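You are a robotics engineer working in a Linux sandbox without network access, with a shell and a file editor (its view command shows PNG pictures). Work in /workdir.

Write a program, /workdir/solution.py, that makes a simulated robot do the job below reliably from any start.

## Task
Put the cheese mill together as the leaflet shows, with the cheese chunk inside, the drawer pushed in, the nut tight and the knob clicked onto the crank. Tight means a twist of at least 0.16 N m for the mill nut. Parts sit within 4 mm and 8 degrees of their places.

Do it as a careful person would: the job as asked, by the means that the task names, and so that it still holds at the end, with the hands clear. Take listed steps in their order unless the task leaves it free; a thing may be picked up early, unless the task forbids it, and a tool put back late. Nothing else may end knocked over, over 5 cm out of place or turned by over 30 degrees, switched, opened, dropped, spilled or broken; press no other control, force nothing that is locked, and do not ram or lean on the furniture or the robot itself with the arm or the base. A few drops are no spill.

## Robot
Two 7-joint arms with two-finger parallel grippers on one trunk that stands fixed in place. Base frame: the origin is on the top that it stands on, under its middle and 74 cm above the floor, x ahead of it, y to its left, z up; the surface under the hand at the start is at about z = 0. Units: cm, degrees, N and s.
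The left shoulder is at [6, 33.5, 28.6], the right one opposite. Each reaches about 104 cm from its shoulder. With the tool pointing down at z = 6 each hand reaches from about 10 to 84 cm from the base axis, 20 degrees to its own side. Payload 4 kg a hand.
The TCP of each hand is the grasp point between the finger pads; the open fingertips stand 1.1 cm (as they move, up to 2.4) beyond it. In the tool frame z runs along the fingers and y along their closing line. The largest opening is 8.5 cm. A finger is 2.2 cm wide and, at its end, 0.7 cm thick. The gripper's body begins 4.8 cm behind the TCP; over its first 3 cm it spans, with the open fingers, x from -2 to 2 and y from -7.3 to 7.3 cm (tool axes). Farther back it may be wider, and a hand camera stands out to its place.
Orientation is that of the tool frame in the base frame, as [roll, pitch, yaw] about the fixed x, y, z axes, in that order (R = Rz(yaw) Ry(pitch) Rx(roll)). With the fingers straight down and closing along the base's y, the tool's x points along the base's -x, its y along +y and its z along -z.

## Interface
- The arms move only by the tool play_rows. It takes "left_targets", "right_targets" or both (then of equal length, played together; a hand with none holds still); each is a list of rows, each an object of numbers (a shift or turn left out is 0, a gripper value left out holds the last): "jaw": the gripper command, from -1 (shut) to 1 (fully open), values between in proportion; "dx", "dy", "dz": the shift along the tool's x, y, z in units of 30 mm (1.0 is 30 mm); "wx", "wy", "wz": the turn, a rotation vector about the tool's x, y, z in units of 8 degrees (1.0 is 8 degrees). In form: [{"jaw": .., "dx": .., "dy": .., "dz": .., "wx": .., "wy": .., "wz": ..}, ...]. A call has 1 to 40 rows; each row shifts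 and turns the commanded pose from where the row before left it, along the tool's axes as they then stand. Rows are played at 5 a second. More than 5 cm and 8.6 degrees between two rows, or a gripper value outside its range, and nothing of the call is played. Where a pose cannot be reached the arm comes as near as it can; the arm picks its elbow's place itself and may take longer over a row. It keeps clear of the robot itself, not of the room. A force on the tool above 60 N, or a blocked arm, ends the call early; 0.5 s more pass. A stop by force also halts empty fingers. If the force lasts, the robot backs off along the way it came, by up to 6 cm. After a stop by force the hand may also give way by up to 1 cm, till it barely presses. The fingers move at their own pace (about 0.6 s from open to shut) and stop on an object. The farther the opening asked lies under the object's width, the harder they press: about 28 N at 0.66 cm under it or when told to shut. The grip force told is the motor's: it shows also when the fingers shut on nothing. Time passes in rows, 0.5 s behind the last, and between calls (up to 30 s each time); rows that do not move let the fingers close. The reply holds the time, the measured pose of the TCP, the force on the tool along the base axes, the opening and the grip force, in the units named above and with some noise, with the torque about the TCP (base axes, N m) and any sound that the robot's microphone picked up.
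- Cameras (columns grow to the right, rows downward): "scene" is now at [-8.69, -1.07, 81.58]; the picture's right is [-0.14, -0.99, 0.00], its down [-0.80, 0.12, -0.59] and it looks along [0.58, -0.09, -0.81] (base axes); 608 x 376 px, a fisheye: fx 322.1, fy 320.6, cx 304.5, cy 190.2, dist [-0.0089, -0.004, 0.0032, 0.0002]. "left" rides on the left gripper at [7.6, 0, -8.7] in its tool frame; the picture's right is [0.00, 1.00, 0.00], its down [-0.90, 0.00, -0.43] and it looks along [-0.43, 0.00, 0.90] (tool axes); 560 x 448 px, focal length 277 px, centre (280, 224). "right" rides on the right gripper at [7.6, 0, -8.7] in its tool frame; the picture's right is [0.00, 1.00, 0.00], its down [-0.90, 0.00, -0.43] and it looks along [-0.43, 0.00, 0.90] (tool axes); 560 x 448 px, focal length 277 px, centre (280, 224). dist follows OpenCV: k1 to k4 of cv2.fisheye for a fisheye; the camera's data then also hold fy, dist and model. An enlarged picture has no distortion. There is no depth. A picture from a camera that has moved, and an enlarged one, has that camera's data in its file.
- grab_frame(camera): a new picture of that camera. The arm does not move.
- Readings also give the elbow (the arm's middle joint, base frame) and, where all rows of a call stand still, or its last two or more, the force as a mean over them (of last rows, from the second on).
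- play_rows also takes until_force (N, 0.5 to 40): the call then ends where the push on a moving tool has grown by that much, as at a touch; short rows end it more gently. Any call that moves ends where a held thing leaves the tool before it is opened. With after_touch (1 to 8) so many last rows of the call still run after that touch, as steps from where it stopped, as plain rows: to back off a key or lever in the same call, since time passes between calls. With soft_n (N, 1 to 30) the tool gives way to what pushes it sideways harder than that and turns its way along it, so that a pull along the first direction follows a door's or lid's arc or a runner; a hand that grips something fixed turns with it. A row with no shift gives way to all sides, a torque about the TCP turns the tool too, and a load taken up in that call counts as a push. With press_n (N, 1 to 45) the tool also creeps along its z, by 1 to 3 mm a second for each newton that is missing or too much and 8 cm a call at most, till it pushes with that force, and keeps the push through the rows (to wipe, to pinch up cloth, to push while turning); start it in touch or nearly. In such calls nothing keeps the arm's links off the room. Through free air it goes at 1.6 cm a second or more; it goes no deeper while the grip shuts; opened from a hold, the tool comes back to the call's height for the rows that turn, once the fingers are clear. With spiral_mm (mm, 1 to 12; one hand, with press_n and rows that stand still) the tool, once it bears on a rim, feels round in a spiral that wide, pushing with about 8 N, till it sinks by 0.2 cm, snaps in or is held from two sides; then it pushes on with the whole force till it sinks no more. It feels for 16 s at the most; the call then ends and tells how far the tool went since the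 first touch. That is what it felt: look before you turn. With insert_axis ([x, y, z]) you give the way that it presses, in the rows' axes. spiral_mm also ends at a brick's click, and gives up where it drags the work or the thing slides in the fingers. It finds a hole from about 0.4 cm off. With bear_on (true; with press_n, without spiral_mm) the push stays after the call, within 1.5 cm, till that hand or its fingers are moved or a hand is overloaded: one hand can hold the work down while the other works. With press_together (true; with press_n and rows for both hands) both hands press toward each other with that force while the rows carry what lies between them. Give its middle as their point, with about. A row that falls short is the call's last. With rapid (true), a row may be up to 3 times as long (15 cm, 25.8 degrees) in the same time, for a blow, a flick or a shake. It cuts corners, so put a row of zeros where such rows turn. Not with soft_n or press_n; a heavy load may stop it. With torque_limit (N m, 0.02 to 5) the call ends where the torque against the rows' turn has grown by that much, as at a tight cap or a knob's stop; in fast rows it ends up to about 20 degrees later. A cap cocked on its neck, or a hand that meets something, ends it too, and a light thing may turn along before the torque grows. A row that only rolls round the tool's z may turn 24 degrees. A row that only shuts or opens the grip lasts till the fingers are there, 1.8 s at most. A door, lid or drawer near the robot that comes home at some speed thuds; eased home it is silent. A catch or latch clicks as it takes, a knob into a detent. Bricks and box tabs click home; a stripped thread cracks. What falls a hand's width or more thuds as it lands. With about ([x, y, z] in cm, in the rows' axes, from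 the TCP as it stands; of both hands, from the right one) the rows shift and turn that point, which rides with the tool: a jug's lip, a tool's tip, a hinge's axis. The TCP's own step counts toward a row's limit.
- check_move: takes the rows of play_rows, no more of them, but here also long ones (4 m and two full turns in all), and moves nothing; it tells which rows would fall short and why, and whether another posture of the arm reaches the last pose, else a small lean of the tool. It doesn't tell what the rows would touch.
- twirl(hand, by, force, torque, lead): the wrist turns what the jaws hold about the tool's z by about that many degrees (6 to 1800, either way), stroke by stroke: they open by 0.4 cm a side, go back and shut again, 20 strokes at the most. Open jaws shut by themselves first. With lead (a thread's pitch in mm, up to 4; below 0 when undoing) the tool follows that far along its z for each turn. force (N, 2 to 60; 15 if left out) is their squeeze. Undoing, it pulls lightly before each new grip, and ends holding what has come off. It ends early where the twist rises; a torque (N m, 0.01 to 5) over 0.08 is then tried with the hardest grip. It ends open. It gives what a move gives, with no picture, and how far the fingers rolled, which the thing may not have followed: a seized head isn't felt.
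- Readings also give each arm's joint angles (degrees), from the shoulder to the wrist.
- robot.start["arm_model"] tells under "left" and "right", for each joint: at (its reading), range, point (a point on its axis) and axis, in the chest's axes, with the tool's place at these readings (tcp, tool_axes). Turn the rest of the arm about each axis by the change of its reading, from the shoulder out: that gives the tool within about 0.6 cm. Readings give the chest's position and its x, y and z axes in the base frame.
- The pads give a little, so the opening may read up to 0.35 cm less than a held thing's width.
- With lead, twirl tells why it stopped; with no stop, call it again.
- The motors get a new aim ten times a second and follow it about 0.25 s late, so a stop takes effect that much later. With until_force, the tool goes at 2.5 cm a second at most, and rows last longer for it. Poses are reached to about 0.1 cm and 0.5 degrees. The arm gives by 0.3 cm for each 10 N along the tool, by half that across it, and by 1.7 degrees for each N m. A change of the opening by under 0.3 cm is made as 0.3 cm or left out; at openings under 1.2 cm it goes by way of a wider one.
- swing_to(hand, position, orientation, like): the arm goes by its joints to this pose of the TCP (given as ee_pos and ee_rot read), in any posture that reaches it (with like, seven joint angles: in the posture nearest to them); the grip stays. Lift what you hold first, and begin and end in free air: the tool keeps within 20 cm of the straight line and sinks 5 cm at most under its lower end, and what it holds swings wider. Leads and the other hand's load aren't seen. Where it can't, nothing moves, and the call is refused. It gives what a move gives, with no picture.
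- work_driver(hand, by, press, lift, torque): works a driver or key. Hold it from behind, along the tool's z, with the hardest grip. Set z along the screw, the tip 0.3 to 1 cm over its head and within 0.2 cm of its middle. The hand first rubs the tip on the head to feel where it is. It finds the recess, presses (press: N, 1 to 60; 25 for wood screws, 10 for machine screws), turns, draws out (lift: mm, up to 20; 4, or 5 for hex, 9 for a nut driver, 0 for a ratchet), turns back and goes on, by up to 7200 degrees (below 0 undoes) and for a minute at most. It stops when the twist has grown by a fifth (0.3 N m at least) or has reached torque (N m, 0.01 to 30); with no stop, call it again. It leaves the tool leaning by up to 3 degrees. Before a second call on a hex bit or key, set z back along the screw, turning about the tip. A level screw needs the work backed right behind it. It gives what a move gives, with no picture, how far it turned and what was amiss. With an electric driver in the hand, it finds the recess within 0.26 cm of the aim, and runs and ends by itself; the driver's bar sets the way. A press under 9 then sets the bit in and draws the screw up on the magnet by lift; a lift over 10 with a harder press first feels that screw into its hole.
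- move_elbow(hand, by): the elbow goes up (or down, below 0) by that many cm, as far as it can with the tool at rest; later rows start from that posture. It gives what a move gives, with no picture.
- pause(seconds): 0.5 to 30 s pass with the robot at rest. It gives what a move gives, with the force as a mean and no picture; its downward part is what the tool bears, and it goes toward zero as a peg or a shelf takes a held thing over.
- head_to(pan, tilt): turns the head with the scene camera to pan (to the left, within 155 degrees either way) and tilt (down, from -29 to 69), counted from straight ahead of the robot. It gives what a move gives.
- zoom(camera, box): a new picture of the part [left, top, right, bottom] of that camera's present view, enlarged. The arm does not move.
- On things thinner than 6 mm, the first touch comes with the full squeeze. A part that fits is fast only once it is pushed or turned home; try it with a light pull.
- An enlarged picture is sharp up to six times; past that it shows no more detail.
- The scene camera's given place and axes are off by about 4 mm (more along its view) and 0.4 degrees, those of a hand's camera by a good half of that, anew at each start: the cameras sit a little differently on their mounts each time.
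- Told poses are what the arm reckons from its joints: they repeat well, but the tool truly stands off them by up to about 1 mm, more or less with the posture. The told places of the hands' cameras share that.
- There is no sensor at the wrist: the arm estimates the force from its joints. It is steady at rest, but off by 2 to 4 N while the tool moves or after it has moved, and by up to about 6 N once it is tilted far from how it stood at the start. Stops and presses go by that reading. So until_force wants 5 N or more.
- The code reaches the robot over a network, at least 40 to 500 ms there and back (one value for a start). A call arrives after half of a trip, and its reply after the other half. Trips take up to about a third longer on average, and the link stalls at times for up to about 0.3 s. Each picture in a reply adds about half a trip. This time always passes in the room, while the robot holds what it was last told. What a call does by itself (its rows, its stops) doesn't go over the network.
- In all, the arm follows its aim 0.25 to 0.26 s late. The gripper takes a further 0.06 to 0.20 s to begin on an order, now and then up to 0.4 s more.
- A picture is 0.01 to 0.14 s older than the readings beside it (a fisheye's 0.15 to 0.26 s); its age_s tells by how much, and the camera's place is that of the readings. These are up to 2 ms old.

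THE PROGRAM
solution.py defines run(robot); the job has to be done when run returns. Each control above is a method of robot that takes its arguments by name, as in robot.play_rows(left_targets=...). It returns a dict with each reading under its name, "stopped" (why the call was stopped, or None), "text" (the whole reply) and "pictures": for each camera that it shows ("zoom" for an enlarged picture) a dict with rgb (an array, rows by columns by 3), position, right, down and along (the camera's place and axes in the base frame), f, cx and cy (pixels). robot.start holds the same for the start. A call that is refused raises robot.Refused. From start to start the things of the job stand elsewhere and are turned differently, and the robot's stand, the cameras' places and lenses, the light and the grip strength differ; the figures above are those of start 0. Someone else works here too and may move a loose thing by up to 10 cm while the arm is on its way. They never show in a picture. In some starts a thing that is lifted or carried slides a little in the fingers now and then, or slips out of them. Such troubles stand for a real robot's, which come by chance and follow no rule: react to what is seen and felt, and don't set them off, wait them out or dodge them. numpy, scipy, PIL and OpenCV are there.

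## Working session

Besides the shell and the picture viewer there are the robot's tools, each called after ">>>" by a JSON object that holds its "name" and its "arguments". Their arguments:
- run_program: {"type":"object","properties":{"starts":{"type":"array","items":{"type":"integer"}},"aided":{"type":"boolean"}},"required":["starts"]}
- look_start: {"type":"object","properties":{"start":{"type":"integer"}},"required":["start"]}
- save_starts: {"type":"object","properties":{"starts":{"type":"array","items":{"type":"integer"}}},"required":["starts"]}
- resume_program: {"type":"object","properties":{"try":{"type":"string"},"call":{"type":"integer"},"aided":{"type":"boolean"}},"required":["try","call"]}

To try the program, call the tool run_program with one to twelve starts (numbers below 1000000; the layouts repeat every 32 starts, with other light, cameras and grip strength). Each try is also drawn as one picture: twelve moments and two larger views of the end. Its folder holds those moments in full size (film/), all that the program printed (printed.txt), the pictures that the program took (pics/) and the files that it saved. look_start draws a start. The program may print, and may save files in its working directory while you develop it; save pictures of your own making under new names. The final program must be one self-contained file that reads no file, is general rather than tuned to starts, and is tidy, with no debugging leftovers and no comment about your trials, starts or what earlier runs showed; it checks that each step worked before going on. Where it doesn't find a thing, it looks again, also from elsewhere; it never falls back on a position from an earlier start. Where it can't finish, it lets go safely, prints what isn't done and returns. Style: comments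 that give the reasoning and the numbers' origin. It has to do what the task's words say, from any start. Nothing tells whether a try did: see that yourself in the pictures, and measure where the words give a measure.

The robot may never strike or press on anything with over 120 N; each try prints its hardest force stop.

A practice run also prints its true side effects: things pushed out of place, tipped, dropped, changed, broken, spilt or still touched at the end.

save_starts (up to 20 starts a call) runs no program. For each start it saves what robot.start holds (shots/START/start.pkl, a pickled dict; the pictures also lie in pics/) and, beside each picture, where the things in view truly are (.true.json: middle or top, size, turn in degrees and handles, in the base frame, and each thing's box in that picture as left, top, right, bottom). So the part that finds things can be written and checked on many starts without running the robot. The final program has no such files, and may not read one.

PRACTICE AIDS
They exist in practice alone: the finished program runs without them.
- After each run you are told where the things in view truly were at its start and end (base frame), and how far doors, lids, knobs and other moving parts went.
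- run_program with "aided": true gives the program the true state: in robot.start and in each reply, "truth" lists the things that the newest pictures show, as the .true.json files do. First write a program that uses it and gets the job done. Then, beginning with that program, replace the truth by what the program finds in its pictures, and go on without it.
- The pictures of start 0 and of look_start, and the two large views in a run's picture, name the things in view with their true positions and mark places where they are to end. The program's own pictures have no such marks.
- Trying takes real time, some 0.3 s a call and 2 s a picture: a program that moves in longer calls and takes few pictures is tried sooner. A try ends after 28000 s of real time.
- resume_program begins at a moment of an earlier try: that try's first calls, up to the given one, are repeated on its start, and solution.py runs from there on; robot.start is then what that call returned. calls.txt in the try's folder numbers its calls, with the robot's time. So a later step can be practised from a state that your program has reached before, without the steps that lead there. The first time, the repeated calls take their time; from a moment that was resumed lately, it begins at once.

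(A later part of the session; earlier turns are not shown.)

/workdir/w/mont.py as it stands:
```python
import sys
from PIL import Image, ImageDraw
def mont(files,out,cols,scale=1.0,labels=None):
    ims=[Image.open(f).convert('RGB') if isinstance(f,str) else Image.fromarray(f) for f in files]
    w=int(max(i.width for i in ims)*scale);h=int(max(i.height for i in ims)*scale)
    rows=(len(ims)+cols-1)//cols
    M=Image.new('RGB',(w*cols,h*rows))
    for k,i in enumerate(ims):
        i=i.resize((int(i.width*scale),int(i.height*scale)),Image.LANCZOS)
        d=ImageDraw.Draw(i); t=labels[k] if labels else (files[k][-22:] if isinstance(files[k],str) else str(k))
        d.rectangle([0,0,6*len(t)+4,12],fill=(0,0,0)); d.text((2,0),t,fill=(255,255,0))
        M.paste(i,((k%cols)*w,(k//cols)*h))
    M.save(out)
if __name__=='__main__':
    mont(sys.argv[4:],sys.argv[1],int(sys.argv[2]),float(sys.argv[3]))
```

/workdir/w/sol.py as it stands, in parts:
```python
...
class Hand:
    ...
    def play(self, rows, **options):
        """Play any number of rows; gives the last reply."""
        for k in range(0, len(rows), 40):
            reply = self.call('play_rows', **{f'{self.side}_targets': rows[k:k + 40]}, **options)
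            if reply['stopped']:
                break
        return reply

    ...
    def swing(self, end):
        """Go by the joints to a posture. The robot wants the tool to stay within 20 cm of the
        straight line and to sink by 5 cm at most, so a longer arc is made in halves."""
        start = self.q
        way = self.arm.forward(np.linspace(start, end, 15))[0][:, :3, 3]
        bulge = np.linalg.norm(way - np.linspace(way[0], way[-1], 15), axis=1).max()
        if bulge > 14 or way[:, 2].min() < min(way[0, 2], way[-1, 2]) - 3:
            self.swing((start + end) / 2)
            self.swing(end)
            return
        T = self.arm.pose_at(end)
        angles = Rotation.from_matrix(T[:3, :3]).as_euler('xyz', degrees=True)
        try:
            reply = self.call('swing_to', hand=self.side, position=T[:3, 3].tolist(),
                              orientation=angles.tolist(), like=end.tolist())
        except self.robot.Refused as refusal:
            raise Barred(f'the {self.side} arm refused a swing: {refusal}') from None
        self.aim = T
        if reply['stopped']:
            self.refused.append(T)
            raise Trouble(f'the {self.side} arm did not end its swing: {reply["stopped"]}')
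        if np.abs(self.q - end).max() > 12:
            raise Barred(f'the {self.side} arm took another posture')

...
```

```bash
cd /workdir && ls runs/057_start315/pics | grep png | tr '\n' ' '; echo; grep -nE 'twirl|zoom|grab' runs/057_start315/calls.txt | tr '\n' ';' | cut -c1-3000
```

```text
000_left.png 000_right.png 000_scene.png 008_zoom.png 009_zoom.png 010_zoom.png 015_zoom.png 018_zoom.png 020_zoom.png 028_zoom.png 030_zoom.png 033_zoom.png 037_right.png 044_left.png 045_zoom.png 049_zoom.png 060_zoom.png 062_zoom.png 073_left.png 074_zoom.png 077_zoom.png 087_zoom.png 088_zoom.png 114_zoom.png 118_left.png 119_zoom.png 122_zoom.png 136_zoom.png 138_zoom.png 152_zoom.png 159_left.png 160_zoom.png 163_zoom.png 175_zoom.png 177_zoom.png 188_zoom.png 192_zoom.png 195_left.png 196_zoom.png 200_zoom.png 211_zoom.png 214_zoom.png 230_zoom.png 233_left.png 234_zoom.png 237_zoom.png 247_zoom.png 249_zoom.png 260_zoom.png 263_left.png 264_zoom.png 267_zoom.png 276_zoom.png 278_zoom.png 288_zoom.png 291_left.png 292_zoom.png 295_zoom.png 304_zoom.png 307_zoom.png 316_zoom.png 319_left.png 320_zoom.png 323_zoom.png 331_zoom.png 333_zoom.png 341_left.png 342_zoom.png 346_zoom.png 355_zoom.png 357_zoom.png 371_zoom.png 375_left.png 376_zoom.png 379_zoom.png 389_zoom.png 391_zoom.png 400_zoom.png 404_right.png 405_zoom.png 408_zoom.png 416_zoom.png 418_zoom.png 437_zoom.png 
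6:6 19.8 s zoom;7:7 20.2 s zoom;8:8 20.6 s zoom;12:12 44.9 s zoom;14:14 49.8 s zoom;16:16 54.7 s zoom;21:21 69.5 s zoom;23:23 74.4 s zoom;25:25 79.5 s zoom;28:28 84.3 s grab_frame;33:33 96.8 s grab_frame;34:34 97.4 s zoom;37:37 101.0 s zoom;46:46 114.1 s zoom;48:48 117.0 s zoom;56:56 136.2 s grab_frame;57:57 137.7 s zoom;60:60 141.1 s zoom;68:68 166.5 s zoom;69:69 167.1 s zoom;91:91 209.5 s zoom;94:94 217.3 s grab_frame;95:95 217.9 s zoom;98:98 221.5 s zoom;111:111 239.0 s zoom;113:113 240.8 s zoom;125:125 265.9 s zoom;131:131 280.7 s grab_frame;132:132 281.2 s zoom;135:135 284.6 s zoom;145:145 307.0 s zoom;147:147 308.9 s zoom;157:157 325.7 s zoom;161:161 331.6 s zoom;164:164 338.9 s grab_frame;165:165 339.6 s zoom;168:168 342.9 s zoom;179:179 357.6 s zoom;181:181 359.4 s zoom;196:196 382.4 s zoom;199:199 386.4 s grab_frame;200:200 387.5 s zoom;203:203 390.8 s zoom;212:212 403.5 s zoom;214:214 405.4 s zoom;224:224 425.0 s zoom;227:227 433.1 s grab_frame;228:228 433.5 s zoom;231:231 436.8 s zoom;239:239 450.6 s zoom;241:241 452.4 s zoom;250:250 467.1 s zoom;253:253 473.2 s grab_frame;254:254 473.8 s zoom;257:257 477.4 s zoom;266:266 491.4 s zoom;268:268 493.0 s zoom;277:277 505.0 s zoom;280:280 512.6 s grab_frame;281:281 513.5 s zoom;284:284 516.9 s zoom;291:291 526.2 s zoom;293:293 529.8 s zoom;301:301 545.0 s grab_frame;302:302 545.5 s zoom;305:305 548.9 s zoom;314:314 561.1 s zoom;316:316 562.7 s zoom;322:322 632.8 s twirl;323:323 704.5 s twirl;324:324 743.7 s twirl;327:327 746.8 s zoom;331:331 759.4 s grab_frame;332:332 760.2 s zoom;335:335 763.9 s zoom;345:345 779.7 s zoom;347:347 782.5 s zoom;355:355 796.7 s zoom;359:359 806.9 s grab_frame;360:360 807.3 s zoom;363:363 810.9 s zoom;371:371 822.2 s zoom;373:373 823.8 s zoom;391:391 852.0 s zoom;
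```

```bash
cd /workdir && P=runs/057_start315/pics; python3 w/mont.py /tmp/m.png 3 0.7 $P/188_zoom.png $P/192_zoom.png $P/211_zoom.png $P/230_zoom.png $P/247_zoom.png $P/437_zoom.png; sed -n '/^class Job/,$p' solution.py
```

```text
class Job(Mover):

    def see_seat(self, hand):
        """The held part's seat, from the thing that guides it, in the camera that sees the part."""
        scene, name = self.scene, hand.holds
        if name == 'knob':
            guide, shape, point, radius, turn = 'crank', SHAPES['crank'], (PIN_AT - 1, 0, 1), 3, 3
        elif name == 'drawer':
            guide, shape, point, radius, turn = 'mill', MILL, (7.5, 0, APRON), 8, 0.3
        else:
            guide, shape, point, radius, turn = 'mill', SPINDLE, (0, 0, SPINDLE_TOP - 0.5), 1.5, 0.1
        T = scene.poses[guide]
        others = scene.things(but=(guide, 'head')) + [(SHAPES[name], hand.pose @ hand.in_hand)]
        view = hand.look(apply(T, point), radius)
        fit = locate([view], shape, T, 0.4, others=others, turn=turn)
        if name == 'knob' and fit.support < SURE:
            raise Trouble("the crank's pin is not where it was")
        seat = fit.pose @ inv(T) @ scene.seat(name) if fit.support > SURE else scene.seat(name)
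        if name == 'crank':
            # The plate turns freely, and the crank's hole has only 5 degrees of play on it.
            loose, others = looseness(seat, level=0.05, height=0.1, turn=5), others + [(shape, fit.pose)]
            fit = likeliest(refine([view], HEXAGON, seat @ pose(yaw=yaw), loose, 0.15, others)
                            for yaw in range(-30, 30, 10))
            if fit.support > SURE + 0.2:
                return spun_like('plate', seat @ pose(yaw=bearing((inv(seat) @ fit.pose)[:, 0])), seat)
        return seat

    def slide_in(self, hand, E):
        """Lay the drawer on the base plate before the slot and slide it in. It has under 2 mm of
        headroom, so its height is felt rather than seen. At each side it has 1 mm, as much as the
        arm sticks and slips, so where a corner catches it is tried again a little to either side."""
        out, sideways = self.scene.poses['mill'][:3, :2].T
        mouth = moved(E, out * (DRAWER_SLIDE - 0.6))
        if hand.line(raised(mouth, 0.5), 0.4, until_force=2 * TOUCH)['stopped']:
            return
        hand.press_down([{}] * 8, TOUCH)
        lift = [0, 0, (hand.pose - E)[2, 3] + 0.1]
        for shift in (0, 0.12, -0.12):
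            hand.settle(moved(mouth, lift + shift * sideways), apply(hand.in_hand, (-4, 0, 0)), 0.06)
            hand.line(moved(E, lift + shift * sideways), 0.2, until_force=2 * TOUCH)
            if gap_between(hand.pose, E)[0] < IN_SLOT:
                return

    def lower_in(self, hand, E, seat):
        """Lower the held part, lining it up above each gate; where it bears on a rim, feel for the hole."""
        name = hand.holds
        for gate in GATES[name]:
            above = raised(E, gate + 0.3 - seat[2, 3])
            if hand.line(above, 0.4, until_force=TOUCH)['stopped']:
                return
            hand.settle(above, hand.in_hand[:3, 3])
        self.touch_down(hand, E)
        if name not in ('cheese', 'barrel') and hand.pose[2, 3] > E[2, 3] + NEAR_SEAT:
            hand.press_down([{}] * 5, 8, spiral_mm=3)       # the robot feels for a hole with 8 N
            if hand.pose[2, 3] < E[2, 3] + 0.7 * (gate - seat[2, 3]):
                hand.line(raised(E, 0.2), 0.2, until_force=TOUCH)

    def insert(self, hand):
        """Put the held part into its seat, measuring both anew for each try."""
        scene, name = self.scene, hand.holds
        goal = self.carry(hand, self.seat_goals(name), to_seat=True)
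        spin = inv(scene.seat(name)) @ goal @ pose((0, 0, THREAD * (name == 'nut')))
        hand.sound = ''
        for _ in range(4):
            path = self.planner.delivery(name, goal @ inv(hand.in_hand), True)
            if name == 'drawer':
                # The slot takes it from 1 degree nose up to 4 degrees nose down; aim between these.
                hand.go(raised(path[5], 1.8))
                seat = self.see_seat(hand) @ spin @ pose(pitch=-1.5)
            else:
                hand.go(path[0])
                seat = self.see_seat(hand) @ spin
                hand.go(raised(seat @ inv(hand.in_hand), entry_rise(name)))
            # The planned way leaves the hand room to make up for a swing of about 30 degrees.
            if not self.see_load(hand) or gap_between(hand.pose @ hand.in_hand, seat)[1] > 30:
                raise Trouble(f'the {name} has slid too far between the pads')
            E = seat @ inv(hand.in_hand)
            if name == 'drawer':
                self.slide_in(hand, E)
            else:
                self.lower_in(hand, E, seat)
            allowed = {'drawer': IN_SLOT, 'nut': 0.3}.get(name, NEAR_SEAT)
            # The cheese can turn between the fingers, and no seat lines it up.
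            if gap_between(hand.pose, E)[0] > allowed or name == 'cheese':
                self.see_load(hand)
            left, turned_by = gap_between(hand.pose @ hand.in_hand, seat)
            if left < allowed and (turned_by < 4 or name != 'cheese'):
                break
            back = (path[5] - path[10])[:3, 3]
            hand.go(moved(hand.pose, back * (1 - left / np.linalg.norm(back))), 0.5)
        else:
            raise Trouble(f'the {name} stopped {left:.1f} cm short of its seat')
        if name == 'crank' and gap_between(seat, goal)[1] > 3:
            # Turn the plate with it, until it points as in the leaflet.
            hand.line(seat @ pose(yaw=bearing((inv(seat) @ goal)[:, 0])) @ inv(seat) @ hand.pose)
        self.let_go(hand, hand.pose @ hand.in_hand if name == 'drawer' else scene.seat(name))
        if name == 'nut':
            self.screw(hand)
        scene.seated.add(name)
        hand.go(raised(hand.pose, 2.5), 0.6)
        hand.go(raised(hand.pose, max(entry_rise(name), 6) - 2.5))

    def screw(self, hand):
        """Twirl the nut until the twist rises. That takes six turns; if it comes much sooner,
        the nut is cocked, so it is undone and started anew."""
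        turn = 0
        for _ in range(8):
            reply = hand.call('twirl', hand=hand.side, by=900, force=15, torque=TIGHT, lead=PITCH)
            turn += reply['fingers rolled']
            if 'rose to the torque' in reply['text']:
                if turn > 1200:
                    return
                hand.call('twirl', hand=hand.side, by=-turn - 180, force=30, lead=-PITCH)
                turn = 0
        raise Lost('the nut turns without getting tight')

    def plan_lead(self, name, grip, way):
        """How a hand can grip a part that sits in the mill and lead it along some poses, or None."""
        T = self.scene.poses[name]
        grasps = [Grasp(name, grip, line, tilt, 0) for line in grip.lines for tilt in (0, 10, 20, -10, -20)]
        paths = [np.concatenate([grasp.path(T), [grasp.pose(U) for U in way]]) for grasp in grasps]
        return self.planner.reach(paths, grip.opening, self.hands, skip=[name])

    def lead(self, name, grip, hand, path, posture):
        """Follow such a plan as far as the part comes along freely."""
        hand.jaw(grip.opening)
        self.travel(hand, posture)
        hand.go(path[6])
        if not hand.line(path[10], 0.4, until_force=TOUCH + 2)['stopped'] and hand.shut_on(grip):
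            # The part now holds the hand; making up its last millimetre would only build up force.
            miss = (hand.pose - path[10])[:3, 3]
            for before, E in zip(path[10:], path[11:]):
                if hand.line(moved(E, miss), 0.3, until_force=2 * TOUCH)['stopped']:
                    break
                self.scene.poses[name] = E @ inv(before) @ self.scene.poses[name]
            hand.jaw(grip.opening)
        hand.go(raised(hand.pose, 2.5), 0.6)
        hand.go(raised(hand.pose, 5))

    def aim_crank(self):
        """The nut may take the crank along. Turn that back by its arm, 60 degrees at a time, until
        it points as in the leaflet. 2 degrees are 2.5 mm at the knob, where the task allows 4."""
        scene, grip = self.scene, GRIPS['crank'][2]
        for _ in range(6):
            off = self.see_crank()
            if off is None:
                return
            T = scene.poses['crank'] = scene.seat('crank') @ pose(yaw=off)
            if abs(off) < 2:
                return
            arc = [T @ pose(yaw=yaw) for yaw in np.linspace(0, -np.clip(off, -60, 60), 6)[1:]]
            choice = self.plan_lead('crank', grip, arc)
            if choice is None:
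                print('No hand can reach to turn the crank back; going on.')
                return
            self.lead('crank', grip, *choice)

    def press_knob(self, hand):
        """Press on the knob's top with the shut fingertips, harder and harder, until it snaps."""
        top = self.scene.poses['knob'] @ pose((0, 0, SHAPES['knob'].corners[:, 2].max()))
        T = tool(top[:3, 3], bearing(hand.pose[:, 0])) @ pose((0, 0, -tip_at(0)))
        hand.jaw(0)
        hand.go(raised(T, 0.8), 0.6)
        # The bare pin's top lies 1.8 lower.
        if not hand.line(raised(T, -1), 0.2, until_force=TOUCH)['stopped']:
            self.scene.poses.pop('knob')
            raise Trouble('the knob is not on its pin')
        for force in (15, 25, 35, 45, 45):
            if 'snap' not in hand.sound:
                hand.play([{}] * 10, press_n=force)
        hand.go(raised(T, 2), 0.6)
        hand.go(raised(T, 5))
        hand.jaw(WIDEST)
        if 'snap' not in hand.sound:
            raise Trouble('the knob did not click')

    def plan_push(self, out):
        """How the shut fingertips can push home a drawer that stands `out` so far, or None."""
        scene = self.scene
        home, inward = apply(scene.seat('drawer'), (5.97, 0, 1.72)), -scene.poses['mill'][:3, 0]
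        back, paths = -inward * (out + 1.5), []
        for turn, tilt in itertools.product((0, 180), (0, 20, 35, -20)):
            # The fingertips are 2.2 wide, and reach down to the knob's lower edge.
            T = tool(home, bearing(inward) + turn, tilt) @ pose((0, 0, 0.8 - tip_at(0)))
            half = 1.1 * abs(T[:3, 0] @ inward) + 0.8 * max(T[:3, 2] @ inward, 0)
            paths.append(path_through(moved(T, -half * inward), back, back + [0, 0, HOVER]))
        return self.planner.reach(paths, 0, self.hands, skip=['drawer'])

    def clear_for_push(self):
        """Gives a plan for the push. The head's post may leave no room for it behind the drawer;
        then that is first led further in by its knob, in strokes as long as there is room for."""
        scene, seat = self.scene, self.scene.seat('drawer')
        for _ in range(6):
            out = max((inv(seat) @ scene.poses['drawer'])[0, 3], 0)
            choice = self.plan_push(out)
            if choice:
                return choice
            scene.poses['drawer'] = seat @ pose((out, 0, 0))
            ways = ([seat @ pose((x, 0, 0)) for x in np.linspace(out, out - stroke, 6)[1:]]
                    for stroke in (3.5, 2.5, 1.5) if stroke < out - 0.5)
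            choice = first(self.plan_lead('drawer', DRAWER_KNOB, way) for way in ways)
            if choice is None:
                break
            self.lead('drawer', DRAWER_KNOB, *choice)
        raise Trouble('no hand can reach to push the drawer')

    def push_drawer(self):
        """Push the drawer home by its knob; where the fingertips stop tells how far it went."""
        (hand, path, posture), inward = self.clear_for_push(), -self.scene.poses['mill'][:3, 0]
        hand.jaw(0)
        self.travel(hand, posture)
        hand.go(raised(path[5], 3.5))
        if hand.line(path[5], 0.4, until_force=2 * TOUCH)['stopped']:
            raise Trouble("the fingertips met something on their way behind the drawer's knob")
        for force in (TOUCH + 5, 25, 40):
            hand.line(moved(path[-1], 1.5 * inward), 0.2, until_force=force)
            left = (path[-1] - hand.pose)[:3, 3] @ inward
            if left < 0.3:
                break
        hand.go(path[5])
        hand.go(path[0])
        hand.jaw(WIDEST)
        if abs(left) > 0.6:
            raise Trouble(f'the drawer stands {left:.1f} cm out')
        self.scene.poses['drawer'] = self.scene.seat('drawer')
        return hand

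    def confirm(self, hand, name):
        """Whether a part that was felt to go home is seen there, too. If not, it counts as loose
        again; only a drawer that stands out is left in its slot, to be pushed once more."""
        scene, T = self.scene, self.see_at_mill(name, hand)
        if T is None and self.search_for(name):
            T = scene.poses[name]
        elif T is None and name == 'cheese':
            scene.seated.discard(name)      # nothing holds it in its seat, so touch proves nothing
            return False
        elif T is None:
            print(f'The {name} was felt to go home and is seen nowhere else; going on.')
            T = scene.seat(name)
        home = is_home(name, T, scene.seat(name))
        scene.poses[name] = scene.seat(name) if home else T
        if not home and (name != 'drawer' or gap_between(T, scene.seat(name))[0] > DRAWER_PUSH + 1):
            scene.seated.discard(name)
        return home

    def make_room(self, name, cleared):
        """No grasp reaches a part. Move a neighbour away that is not yet `cleared`, first one that
        alone is in the way; or else draw the part into the open, or else keep less far from
        what is fixed; then look again."""
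        scene, at = self.scene, middle_of(name, self.scene.poses[name])
        gaps = {other: np.linalg.norm(scene.poses[other][:3, 3] - at)
                for other in scene.loose() if other not in cleared}

        def blocks(other):
            T = scene.poses.pop(other)
            plan, scene.poses[other] = self.plan_for(name), T
            return plan is not None

        near = [other for other in sorted(gaps, key=gaps.get) if gaps[other] < 25]
        for other in itertools.chain(filter(blocks, near), (other for other in near if gaps[other] < 15)):
            if self.plan_aside(other, at):
                cleared.add(other)
                self.move(other, at)
                return
        way = self.plan_drag(name)
        if way:
            self.drag(name, *way)
        else:
            scene.margins.update(LEAST_MARGINS)
        self.search_for(name)

    def move(self, name, away=None):
        """Take a part to its seat, or only `away` from a point; gives the hand that did it."""
        scene, hand, last, cleared, misses = self.scene, None, None, {name}, 0
        for _ in range(16):
            try:
                if hand:
                    self.back_off(hand)
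                if name in scene.seated:
                    return hand
                if name not in scene.poses and not self.search_for(name, last) and not self.search_for(name):
                    break
                plan = self.plan_for(name) if away is None else self.plan_aside(name, away)
                if plan is None:
                    self.make_room(name, cleared)
                    continue
                if name == 'knob' and not plan.stands:
                    self.aim_crank()
                hand = plan.hand
                if not self.take(plan):
                    # After two misses it is in doubt how the part lies, or that it is the part at all.
                    misses += 1
                    if misses % 2 == 0:
                        self.search_for(name)
                    continue
                if not plan.stands:
                    self.insert(hand)
                    return hand
                self.set_down(hand, plan.stands)
                if away is not None:
                    return hand
                if lean(plan.stands[0]) > 20:
                    self.search_for(name)
            except Trouble as trouble:
                print(f'Trying again: {trouble}.')
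                if isinstance(trouble, Lost):
                    scene.poses.pop(name, None)
                    last = hand.pose @ hand.in_hand
        else:
            raise Trouble(f'the {name} could not be brought to its place')
        raise Trouble(f'the {name} could not be found')

    def fit(self, name):
        scene = self.scene
        if name == 'drawer':
            for other in scene.loose():
                points = apply(scene.poses[other], SHAPES[other].points)
                if other != name and LANE.distance(scene.poses['mill'], points).min() < 0:
                    self.move(other, away=apply(scene.poses['mill'], (8, 0, 0)))
        for _ in range(3):
            hand = self.move(name)
            try:
                if name == 'drawer':
                    hand = self.push_drawer()
                if name == 'knob':
                    self.press_knob(hand)
                if self.confirm(hand, name):
                    return
            except Trouble as trouble:
                print(f'Trying again: {trouble}.')
                for hand in self.hands:
                    self.back_off(hand)
                scene.seated.discard('knob')
        raise Trouble(f'the {name} does not stay in its place')

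    def withdraw(self):
        """Put down what is still held and fold the arms away."""
        for hand, step in itertools.product(self.hands, (self.back_off, self.park)):
            try:
                step(hand)
            except (Trouble, self.robot.Refused) as trouble:
                print(f'While clearing away: {trouble}.')


def run(robot):
    job, done = Job(robot), []
    try:
        job.survey()
        for name in ORDER:
            job.fit(name)
            done.append(name)
        print('The mill is put together.')
    except Exception as trouble:        # whatever stops the job, the hands still have to come clear
        print(f'Stopped: {trouble}. Not done: {", ".join(ORDER[len(done):])}.')
    job.withdraw()
```

View /tmp/m.png

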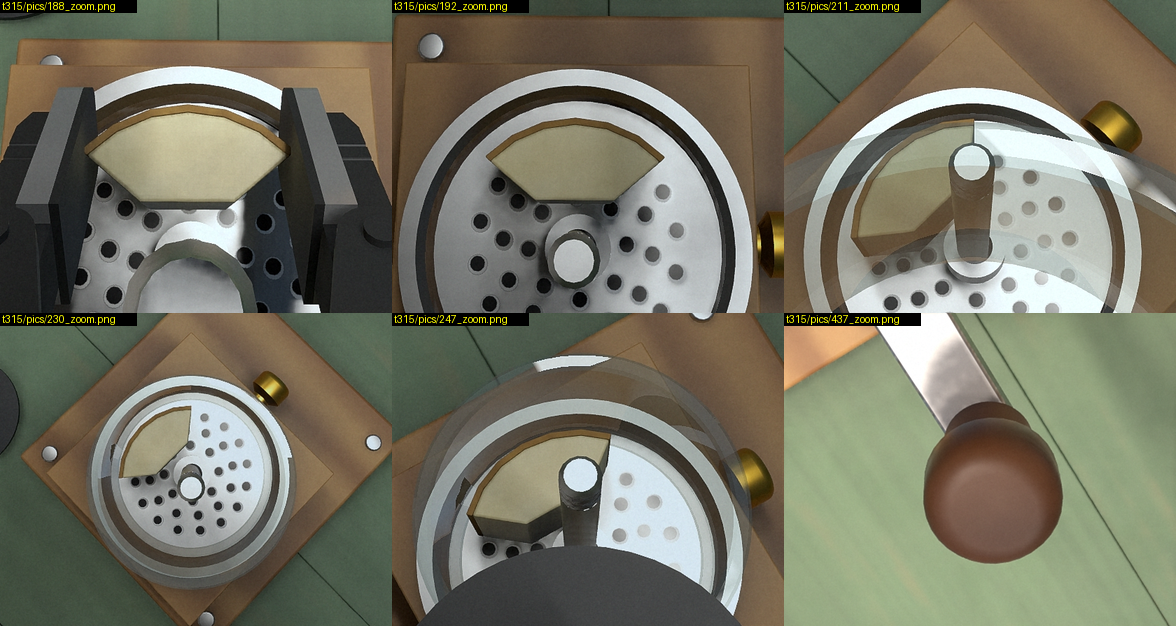

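```bash
cd /workdir && ls runs/057_start300/pics | grep png | tr '\n' ' '; echo; awk '{printf "%s:%s:%s ", $1,$2,$4}' runs/057_start300/calls.txt | sed 's/play_rows/p/g; s/swing_to/S/g; s/grab_frame/G/g' | cut -c1-6000; cat runs/057_start300/printed.txt
```

```text
000_left.png 000_right.png 000_scene.png 008_zoom.png 009_zoom.png 010_zoom.png 015_zoom.png 018_zoom.png 021_zoom.png 029_zoom.png 032_zoom.png 035_zoom.png 039_right.png 045_left.png 046_zoom.png 050_zoom.png 060_zoom.png 063_zoom.png 074_right.png 075_zoom.png 079_zoom.png 089_zoom.png 090_zoom.png 110_zoom.png 114_right.png 115_zoom.png 118_zoom.png 128_zoom.png 131_zoom.png 145_zoom.png 151_left.png 152_zoom.png 155_zoom.png 168_zoom.png 170_zoom.png 175_zoom.png 180_zoom.png 183_left.png 184_zoom.png 187_zoom.png 198_zoom.png 200_zoom.png 212_zoom.png 216_left.png 217_zoom.png 220_zoom.png 229_zoom.png 232_zoom.png 242_zoom.png 246_zoom.png 249_left.png 250_zoom.png 253_zoom.png 262_zoom.png 264_zoom.png 272_zoom.png 276_left.png 277_zoom.png 280_zoom.png 290_zoom.png 293_zoom.png 301_zoom.png 304_left.png 305_zoom.png 308_zoom.png 318_zoom.png 320_zoom.png 336_zoom.png 339_left.png 340_zoom.png 343_zoom.png 353_zoom.png 356_zoom.png 364_zoom.png 381_zoom.png 384_left.png 385_zoom.png 388_zoom.png 398_zoom.png 400_zoom.png 422_zoom.png 
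1:1.3:p 2:2.8:p 3:11.6:S 4:19.9:S 5:21.4:head_to 6:21.8:zoom 7:22.4:zoom 8:23.0:zoom 9:42.0:p 10:45.6:S 11:46.8:p 12:47.1:zoom 13:52.0:p 14:52.4:zoom 15:57.4:p 16:57.8:zoom 17:59.3:p 18:67.5:S 19:72.2:S 20:73.3:p 21:73.7:zoom 22:78.5:p 23:79.1:zoom 24:84.1:p 25:84.5:zoom 26:86.1:p 27:89.9:S 28:90.2:G 29:93.8:p 30:98.7:S 31:101.1:S 32:103.4:S 33:103.8:G 34:104.9:zoom 35:106.6:p 36:108.5:p 37:108.9:zoom 38:110.5:p 39:113.2:p 40:114.3:p 41:116.1:p 42:117.9:p 43:119.8:p 44:123.6:S 45:124.0:zoom 46:126.9:p 47:127.3:zoom 48:130.0:p 49:131.6:p 50:132.9:p 51:135.0:p 52:137.1:p 53:138.6:p 54:142.9:S 55:148.2:S 56:148.5:G 57:149.9:zoom 58:151.6:p 59:153.5:p 60:153.9:zoom 61:155.6:p 62:158.3:p 63:160.1:p 64:162.0:p 65:163.9:p 66:167.0:S 67:169.3:p 68:169.7:zoom 69:170.4:zoom 70:173.0:p 71:175.5:p 72:176.6:p 73:179.7:p 74:181.0:p 75:182.9:p 76:185.4:p 77:187.1:p 78:189.3:S 79:191.6:p 80:194.3:p 81:203.1:p 82:205.3:p 83:207.2:p 84:209.7:p 85:211.4:p 86:211.8:zoom 87:215.2:p 88:218.1:S 89:218.6:G 90:219.3:zoom 91:220.7:p 92:223.1:p 93:223.4:zoom 94:224.9:p 95:226.6:p 96:228.0:p 97:229.3:p 98:231.7:p 99:233.6:S 100:235.4:S 101:236.5:p 102:236.9:zoom 103:238.7:p 104:239.0:zoom 105:241.0:p 106:242.1:p 107:243.2:p 108:244.3:p 109:245.4:p 110:246.5:p 111:255.4:p 112:260.1:p 113:261.6:p 114:263.1:p 115:265.0:p 116:267.1:p 117:267.5:zoom 118:269.5:p 119:277.5:S 120:284.5:S 121:284.9:G 122:285.9:zoom 123:287.3:p 124:289.4:p 125:289.8:zoom 126:291.2:p 127:293.5:p 128:294.6:p 129:295.7:p 130:296.8:p 131:298.6:p 132:300.3:p 133:302.4:p 134:316.8:S 135:317.8:p 136:318.2:zoom 137:320.0:p 138:320.4:zoom 139:327.5:p 140:328.6:p 141:331.1:p 142:332.8:p 143:333.3:zoom 144:335.1:p 145:337.0:p 146:339.1:p 147:339.5:zoom 148:342.8:p 149:345.6:S 150:345.9:G 151:346.6:zoom 152:348.2:p 153:350.1:p 154:350.4:zoom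 155:351.8:p 156:354.7:p 157:355.8:p 158:357.6:p 159:359.4:p 160:361.3:p 161:363.6:S 162:366.2:S 163:367.3:p 164:367.7:zoom 165:369.5:p 166:369.9:zoom 167:376.0:p 168:377.1:p 169:378.2:p 170:379.3:p 171:381.6:p 172:383.5:p 173:385.0:p 174:386.3:p 175:388.2:p 176:390.3:p 177:390.7:zoom 178:393.0:p 179:396.0:S 180:396.4:G 181:397.1:zoom 182:398.9:p 183:401.0:p 184:401.4:zoom 185:402.8:p 186:405.1:p 187:406.8:p 188:408.5:p 189:410.6:p 190:412.5:S 191:414.9:S 192:416.0:p 193:416.4:zoom 194:418.2:p 195:418.6:zoom 196:420.5:p 197:421.6:p 198:422.7:p 199:431.6:p 200:432.7:p 201:434.6:p 202:435.8:p 203:437.7:p 204:439.4:p 205:439.8:zoom 206:441.8:p 207:445.0:S 208:445.4:zoom 209:449.2:p 210:452.1:S 211:452.4:G 212:453.1:zoom 213:454.7:p 214:456.8:p 215:457.1:zoom 216:458.6:p 217:460.4:p 218:462.4:p 219:463.9:p 220:466.1:p 221:468.5:S 222:469.6:p 223:470.0:zoom 224:471.9:p 225:472.2:zoom 226:475.1:p 227:476.1:p 228:480.8:p 229:482.5:p 230:484.2:p 231:486.1:p 232:487.4:p 233:487.8:zoom 234:489.8:p 235:492.6:S 236:493.0:G 237:494.3:zoom 238:496.0:p 239:498.3:p 240:498.6:zoom 241:500.1:p 242:502.2:p 243:503.3:p 244:504.6:p 245:506.1:p 246:508.2:p 247:512.3:S 248:516.2:S 249:517.3:p 250:517.7:zoom 251:519.3:p 252:519.7:zoom 253:522.6:p 254:523.7:p 255:525.8:p 256:527.3:p 257:528.6:p 258:530.5:p 259:531.8:p 260:532.2:zoom 261:535.4:p 262:537.6:S 263:538.0:G 264:538.7:zoom 265:540.1:p 266:542.2:p 267:542.6:zoom 268:544.0:p 269:545.9:p 270:547.0:p 271:548.3:p 272:549.8:p 273:551.9:p 274:554.2:S 275:555.3:p 276:555.7:zoom 277:557.4:p 278:557.8:zoom 279:560.2:p 280:561.3:p 281:562.4:p 282:563.5:p 283:565.0:p 284:566.5:p 285:568.0:p 286:631.2:twirl 287:703.9:twirl 288:744.2:twirl 289:746.1:p 290:747.5:p 291:747.8:zoom 292:751.1:p 293:754.6:S 294:755.0:G 295:756.0:zoom 296:757.7:p 297:759.8:p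 298:760.2:zoom 299:761.6:p 300:764.0:p 301:765.0:p 302:766.5:p 303:768.2:p 304:770.5:p 305:776.5:S 306:782.1:S 307:782.5:zoom 308:785.4:p 309:785.8:zoom 310:788.6:p 311:790.1:p 312:791.4:p 313:793.5:p 314:795.8:p 315:798.5:p 316:802.0:S 317:802.4:zoom 318:805.1:p 319:809.5:S 320:811.6:p 321:813.7:p 322:815.0:p 323:816.1:p 324:817.2:p 325:818.4:p 326:819.4:p 327:820.5:p 328:822.0:p 329:824.0:p 330:825.5:p 331:827.3:p 332:829.9:S 333:830.3:zoom 334:833.2:p 335:835.3:S 336:835.7:G 337:836.4:zoom 338:837.9:p 339:840.0:p 340:840.4:zoom 341:841.8:p 342:844.3:p 343:845.4:p 344:846.5:p 345:848.0:p 346:849.7:p 347:851.8:p 348:854.2:S 349:855.3:p 350:855.7:zoom 351:857.3:p 352:857.6:zoom 353:859.9:p 354:860.9:p 355:862.0:p 356:863.1:p 357:864.2:p 358:865.3:p 359:866.4:p 360:868.9:p 361:870.4:p 362:871.7:p 363:873.6:p 364:874.9:p 365:876.6:p 366:878.7:p 367:881.3:p 368:884.1:p 369:885.9:p 370:887.2:p 371:888.5:p 372:890.2:p 373:890.6:zoom 374:894.6:S 
The mill is put together.
```

```bash
cd /workdir && P=runs/057_start300/pics; python3 w/mont.py /tmp/m.png 4 0.55 $P/175_zoom.png $P/180_zoom.png $P/212_zoom.png $P/229_zoom.png $P/242_zoom.png $P/246_zoom.png $P/290_zoom.png $P/301_zoom.png $P/318_zoom.png $P/336_zoom.png $P/364_zoom.png $P/381_zoom.png
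```

```text
(no output)
```

View /tmp/m.png

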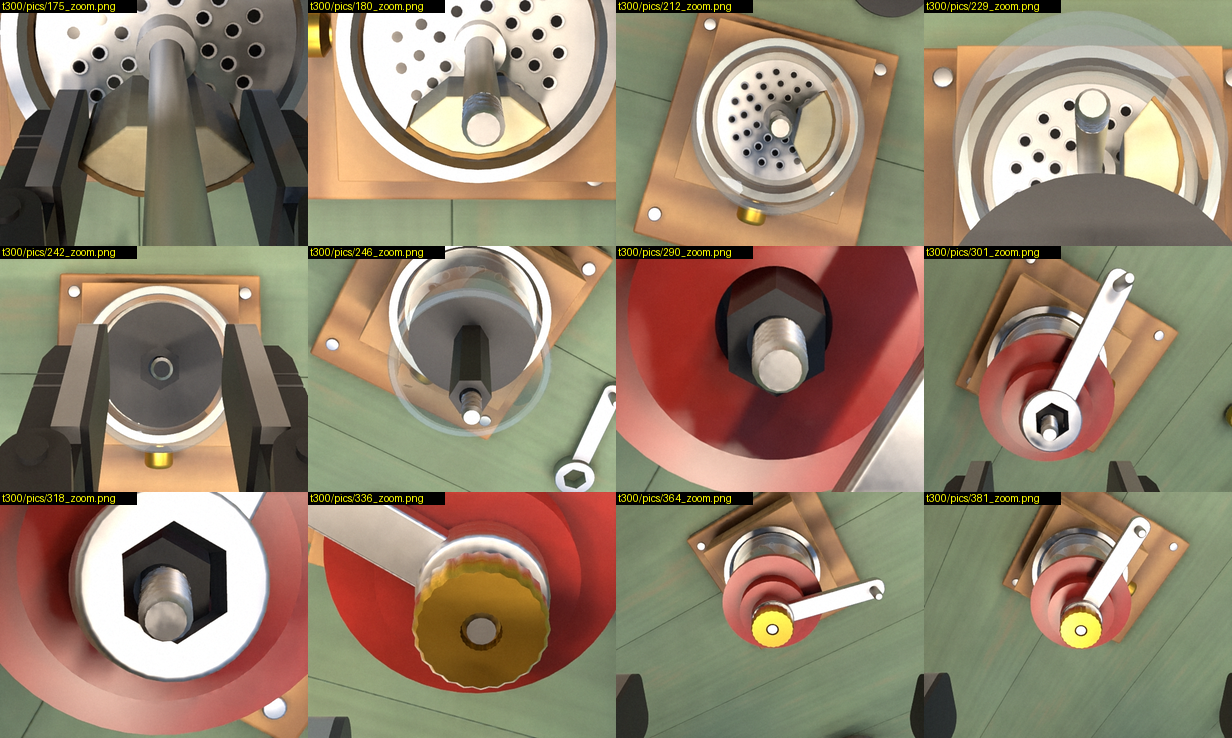

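```bash
cd /workdir; ls runs | tr '\n' ' '; echo; cat w/devrun.py | head -150
```

```text
001_start0 004_start0 005_start0 006_start0 006_start9 007_start0 007_start1 007_start2 007_start3 007_start4 007_start5 007_start6 007_start7 007_start8 007_start9 008_start10 008_start11 008_start12 008_start13 008_start14 008_start15 008_start16 008_start17 008_start18 008_start19 009_start2 010_start2 011_start2 012_start7 013_start7 014_start7 015_start7 016_start7 017_start7 018_start1 018_start19 018_start2 018_start9 019_start1 019_start19 019_start2 019_start7 020_start19 021_start19 022_start0 022_start1 022_start2 022_start7 023_start0 023_start15 023_start7 023_start9 024_start1 024_start10 024_start13 024_start17 024_start3 024_start4 024_start5 024_start8 025_start11 025_start14 025_start18 025_start2 026_start14 026_start18 026_start2 026_start6 027_start14 027_start18 027_start2 027_start6 028_start10 028_start3 029_start1 029_start13 029_start16 029_start9 030_start12 030_start19 030_start4 030_start8 031_start12 031_start13 031_start16 031_start19 031_start3 031_start6 032_start16 032_start35 032_start42 032_start43 032_start47 032_start49 033_start33 033_start41 033_start42 033_start49 034_start3 035_start3 036_start3 037_start37 037_start39 037_start40 037_start42 037_start46 037_start50 038_start3 038_start40 038_start42 038_start44 038_start47 038_start51 039_start64 039_start65 039_start66 039_start68 039_start73 039_start75 040_start67 040_start69 040_start70 040_start71 040_start72 040_start73 041_start74 041_start76 041_start77 041_start78 041_start79 041_start80 042_start79 045_start101 045_start143 045_start79 045_start81 045_start82 045_start83 046_start82 047_start82 048_start20 048_start21 048_start22 048_start23 048_start24 048_start25 050_start117 050_start21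 050_start53 050_start54 050_start55 050_start85 051_start55 052_start82 053_start82 054_start26 054_start27 054_start28 054_start29 054_start30 054_start31 055_start0 055_start13 055_start21 055_start27 055_start3 055_start8 056_start0 056_start13 056_start2 056_start21 056_start27 056_start8 057_start300 057_start309 057_start315 057_start329 057_start338 057_start355 
"""dev wrapper: logs calls and fits, saves the job's state at each step for resume_program"""
import sys,os,pickle,time,traceback,glob,re
os.environ.setdefault('OMP_NUM_THREADS','1')
sys.path.insert(0,'/workdir/w')
import numpy as np, cv2
import sol as S
from dev import truth,draw
from PIL import Image
cv2.setNumThreads(1)
LOG=None; N=[0]; TRUTH={}
def log(*a):
    print(*a,file=LOG,flush=True)
def f2(v,k=2): return '['+' '.join(f'{x:.{k}f}' for x in v)+']'
def ps(T): return f2(T[:3,3])+' '+f2(S.Rotation.from_matrix(T[:3,:3]).as_euler('xyz',degrees=True),1)
class Proxy:
    def __init__(s,r): s._r=r; s.start=r.start; s.Refused=r.Refused
    def __getattr__(s,n):
        if n.startswith('_'): raise AttributeError(n)
        def f(**k):
            N[0]+=1
            try: r=getattr(s._r,n)(**k)
            except s.Refused as e: log(f'#{N[0]} {n} REFUSED {e}'); raise
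            if r.get('truth'): TRUTH.update(truth(r['truth']))
            h=k.get('hand') or ('left' if 'left_targets' in k else 'right' if 'right_targets' in k else None)
            if h and h+'_ee_pos' in r:
                rows=k.get(h+'_targets'); o={a:b for a,b in k.items() if a not in('hand','position','orientation','like','left_targets','right_targets')}
                w=(f"jaw{rows[0]['jaw']:.2f}" if 'jaw' in rows[0] else f'{len(rows)}r') if rows else n
                extra=[l for l in r['text'].split('\n') if l and not re.match(r'(t:|left_|right_|chest|head pan|truth|left joints|right joints)',l)]
                log(f"#{N[0]} t{r['t']:.0f} {h[0]} {w} {o or ''} {f2(r[h+'_ee_pos'])} {f2(r[h+'_ee_rot'],1)} F{f2(r[h+'_contact_force'],0)} o{r[h+'_opening']}"+(' q'+f2(r[h+'_joint angles'],0) if n=='swing_to' else ''),' | '.join(extra)[:400])
            return r
        return f
depth=[0]; K=[0]
def name_of(shape):
    for n,s in list(S.SHAPES.items())+[(k,v) for k,v in vars(S).items() if isinstance(v,S.Shape)]:
        if s is shape: return n
    return '?'
_n=name_of
def name_of(s): return _n(s).lower()
def wrap_fit(fn,oi):
    def g(views,shape,T,*a,**k):
        depth[0]+=1
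        try: r=fn(views,shape,T,*a,**k)
        finally: depth[0]-=1
        caller=sys._getframe(1).f_code.co_name
        if caller=='fit_lying': caller=CALLER[0]
        if caller=='<listcomp>' and sys._getframe(2).f_code.co_name=='see_at_mill' or caller=='see_at_mill': caller='check'
        if LOG and depth[0]==0 and caller not in('fit_fallen','find','<listcomp>','<genexpr>','fit_held'):
            n=name_of(shape); d=(r.pose-T)[:3,3]; K[0]+=1
            e=''
            pass
            if n in TRUTH and caller in('inspect','watch','check','see_load','measure_leaflet'): e=' err'+f2(S.apply(r.pose,shape.middle)-S.apply(TRUTH[n],shape.middle))
            log(f'   fit{K[0]} {caller} {n} sup {r.support:.2f} seen {r.seen:.2f} {ps(r.pose)} moved {f2(d)} {S.gap_between(T,r.pose)[1]:.1f}deg'+e)
            if caller!='watch' or r.support<S.SURE:
                others=k.get('others',a[oi] if len(a)>oi else ())
                Image.fromarray(draw(views[0],[(shape,r.pose)],1,others)).save(f'fit{K[0]:03d}_{caller}_{n}.jpg',quality=88)
                v=views[0]; sl=v._slopes; v._slopes={}
                pickle.dump((v.rgb,v.eye,v.axes,v.f,v.centre,n,T,r.pose,JOB[0] and {h.side:(h.pose,h.opening,h.holds,h.in_hand) for h in JOB[0].hands},JOB[0] and JOB[0].scene.poses),open(f'fit{K[0]:03d}.pkl','wb')); v._slopes=sl
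        return r
    return g
S.refine=wrap_fit(S.refine,2); S.locate=wrap_fit(S.locate,2)
_fl=S.fit_lying
_wl=wrap_fit(lambda views,shape,T,reach,others,roughly=False:_fl(views[0],name_of(shape),T,reach,others,roughly),1)
def fit_lying(view,name,T,reach,others,roughly=False):
    CALLER[0]=sys._getframe(2).f_code.co_name
    return _wl([view],S.SHAPES[name],T,reach,others,roughly)
S.fit_lying=fit_lying; CALLER=[None]
_fh=S.fit_held
def _fh2(views,shape,T,pads): return _fh(views[0],name_of(shape),T,pads)
_w=wrap_fit(_fh2,9)
def see_load(view,name,T,pads): return _w([view],S.SHAPES[name],T,pads)
S.fit_held=see_load
_ff=S.fit_fallen; I=[0]
def fit_fallen(views,name,near,table,others):
    r=_ff(views,name,near,table,others)
    if LOG:
        I[0]+=1
        log(f'   ident{I[0]} {name}',r and f'sup {r.support:.2f} lean {S.lean(r.pose):.0f} low {S.lowest(name,r.pose):.2f} {f2(S.middle_of(name,r.pose))}','true',name in TRUTH and f2(S.middle_of(name,TRUTH[name])))
        for v in views: v._slopes={}
        pickle.dump((views,name,near,table,others,TRUTH.get(name)),open(f'ident{I[0]:02d}.pkl','wb'))
        Image.fromarray(np.hstack([draw(v,[(S.SHAPES[name],r.pose)] if r else []) for v in views])).save(f'ident{I[0]:02d}.jpg')
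    return r
S.fit_fallen=fit_fallen
JOB=[None]; S.log=log
def save(job,tag):
    st=dict(poses=job.scene.poses,seated=job.scene.seated,handled=job.scene.handled,margins=job.scene.margins,table=(job.scene.table.pose,job.scene.table.half),start={k:v for k,v in job.robot.start.items() if k!='pictures'},
            hands=[{k:v for k,v in vars(h).items() if k not in('robot','arm')} for h in job.hands],n=N[0],extra={k:v for k,v in vars(job).items() if k not in('robot','scene','hands','planner')})
    pickle.dump(st,open(f'state_{tag}.pkl','wb')); log(f'== {tag} at call {N[0]} cpu {time.process_time():.0f} mem {mem()}')
def restore(robot,path):
    st=pickle.load(open(path,'rb')); robot.start=st['start']; job=S.Job(robot); sc=job.scene
    sc.handled=st.get('handled',set()); sc.margins['leaflet']=1
    sc.poses,sc.seated=st['poses'],set(st['seated']); sc.table=S.Table.__new__(S.Table); sc.table.pose,sc.table.half=st['table']
    sc.shapes['wall']=sc.table.wall_behind(sc.poses['leaflet'])[0]; vars(job).update(st['extra'])
    for h in job.hands: vars(h).update(next(d for d in st['hands'] if d['side']==h.side))
    N[0]=st['n']; return job
def trace(cls,*names):
    for n in names:
        def mk(fn,n):
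            def g(self,*a,**k):
                if n=='fit': save(self,a[0])
                log('>',n,*[x if isinstance(x,str) else (f'{x.grasp.name} {x.hand.side} w{x.grasp.grip.width} tilt {x.grasp.tilt} slant {x.grasp.slant} slope {abs(self.scene.poses[x.grasp.name][2,:3]@x.grasp.line):.2f} seat {not x.stands}' if isinstance(x,S.Plan) else getattr(x,'side','')) for x in a])
                JOB[0]=self
                try: r=fn(self,*a,**k)
                except S.Trouble as e: log('!! Trouble in',n,':',e); raise
                if n=='calibrate': log('   mount',f2(S.twist_between(S.CAMERA,a[0].mount@S.CAMERA)*[1,1,1,57.3,57.3,57.3]),'mill',ps(self.scene.poses['mill']))
                if r is False: log('< False')
                return r
            return g
        if hasattr(cls,n): setattr(cls,n,mk(getattr(cls,n),n))
trace(S.Job,'measure_leaflet','identify','confirm','see_at_mill','fit','take','insert','set_down','push_drawer','calibrate','search_for','screw','back_off','make_room','press_knob','drag','aim_crank','see_crank','lead')
def throw(self,hand,rng):
    """dev only: throw the held part, to practise the recovery"""
    n=hand.holds
    hand.go(S.raised(hand.pose,rng.uniform(-8,3)))
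    to=S.bearing((self.scene.poses['mill']-hand.pose)[:3,3])
    for _ in range(20):
        d=S.pose(yaw=to+rng.normal()*90)[:3,0]; sp=rng.uniform(.5,3)
        if self.scene.clearance(S.placed(hand.balls(),np.array([S.moved(hand.pose,k*sp*d) for k in (1,2,3,4)]))).min()>2: break
    else: sp=0
    v=(d*sp)@hand.pose[:3,:3]/3; w=rng.uniform(-.45,.45,3)*(sp>0)
    rows=[dict(dx=v[0],dy=v[1],dz=v[2],wx=w[0],wy=w[1],wz=w[2]) for _ in range(4)]
    rows=[{k:float(x) for k,x in r.items()} for r in rows]; rows[1]['jaw']=float(np.clip(2*(hand.opening+1)/8.5-1,-1,1))
    hand.holds=None; hand.play(rows); hand.aim=hand.pose; hand.jaw(0)
def force_drops(names,seed):
    pending=list(names); rng=np.random.default_rng(seed); carry=S.Mover.carry
    def g(self,hand,goals,to_seat):
        n=hand.holds
        if n in pending:
            pending.remove(n); throw(self,hand,rng)
            raise S.Lost(f'DROP {n}')
        return carry(self,hand,goals,to_seat)
    S.Mover.carry=g
class Done(Exception): pass
def practise(robot,names,rounds=3,seed=0,resume=None):
    """throw each part some times; a recovery counts when the part is again held by its seat grip"""
    robot=begin(robot); rng=np.random.default_rng(seed+int(abs(robot.start["left_ee_pos"][0])*100))
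    def insert(self,hand): raise Done(hand)
    S.Job.insert=insert
    if resume:
        now=robot.start; job=restore(robot,resume)
        for h in job.hands: h.read(now)
    else: job=S.Job(robot); job.survey()
    JOB[0]=job; k=0
    for name in names:
        hand=None
        for r in range(rounds+1):
            try:
                if hand:
                    throw(job,hand,rng); k+=1; job.last=hand.pose@hand.in_hand; save(job,f'{k}{name}')
                if hand or (resume and name not in job.scene.poses):
```

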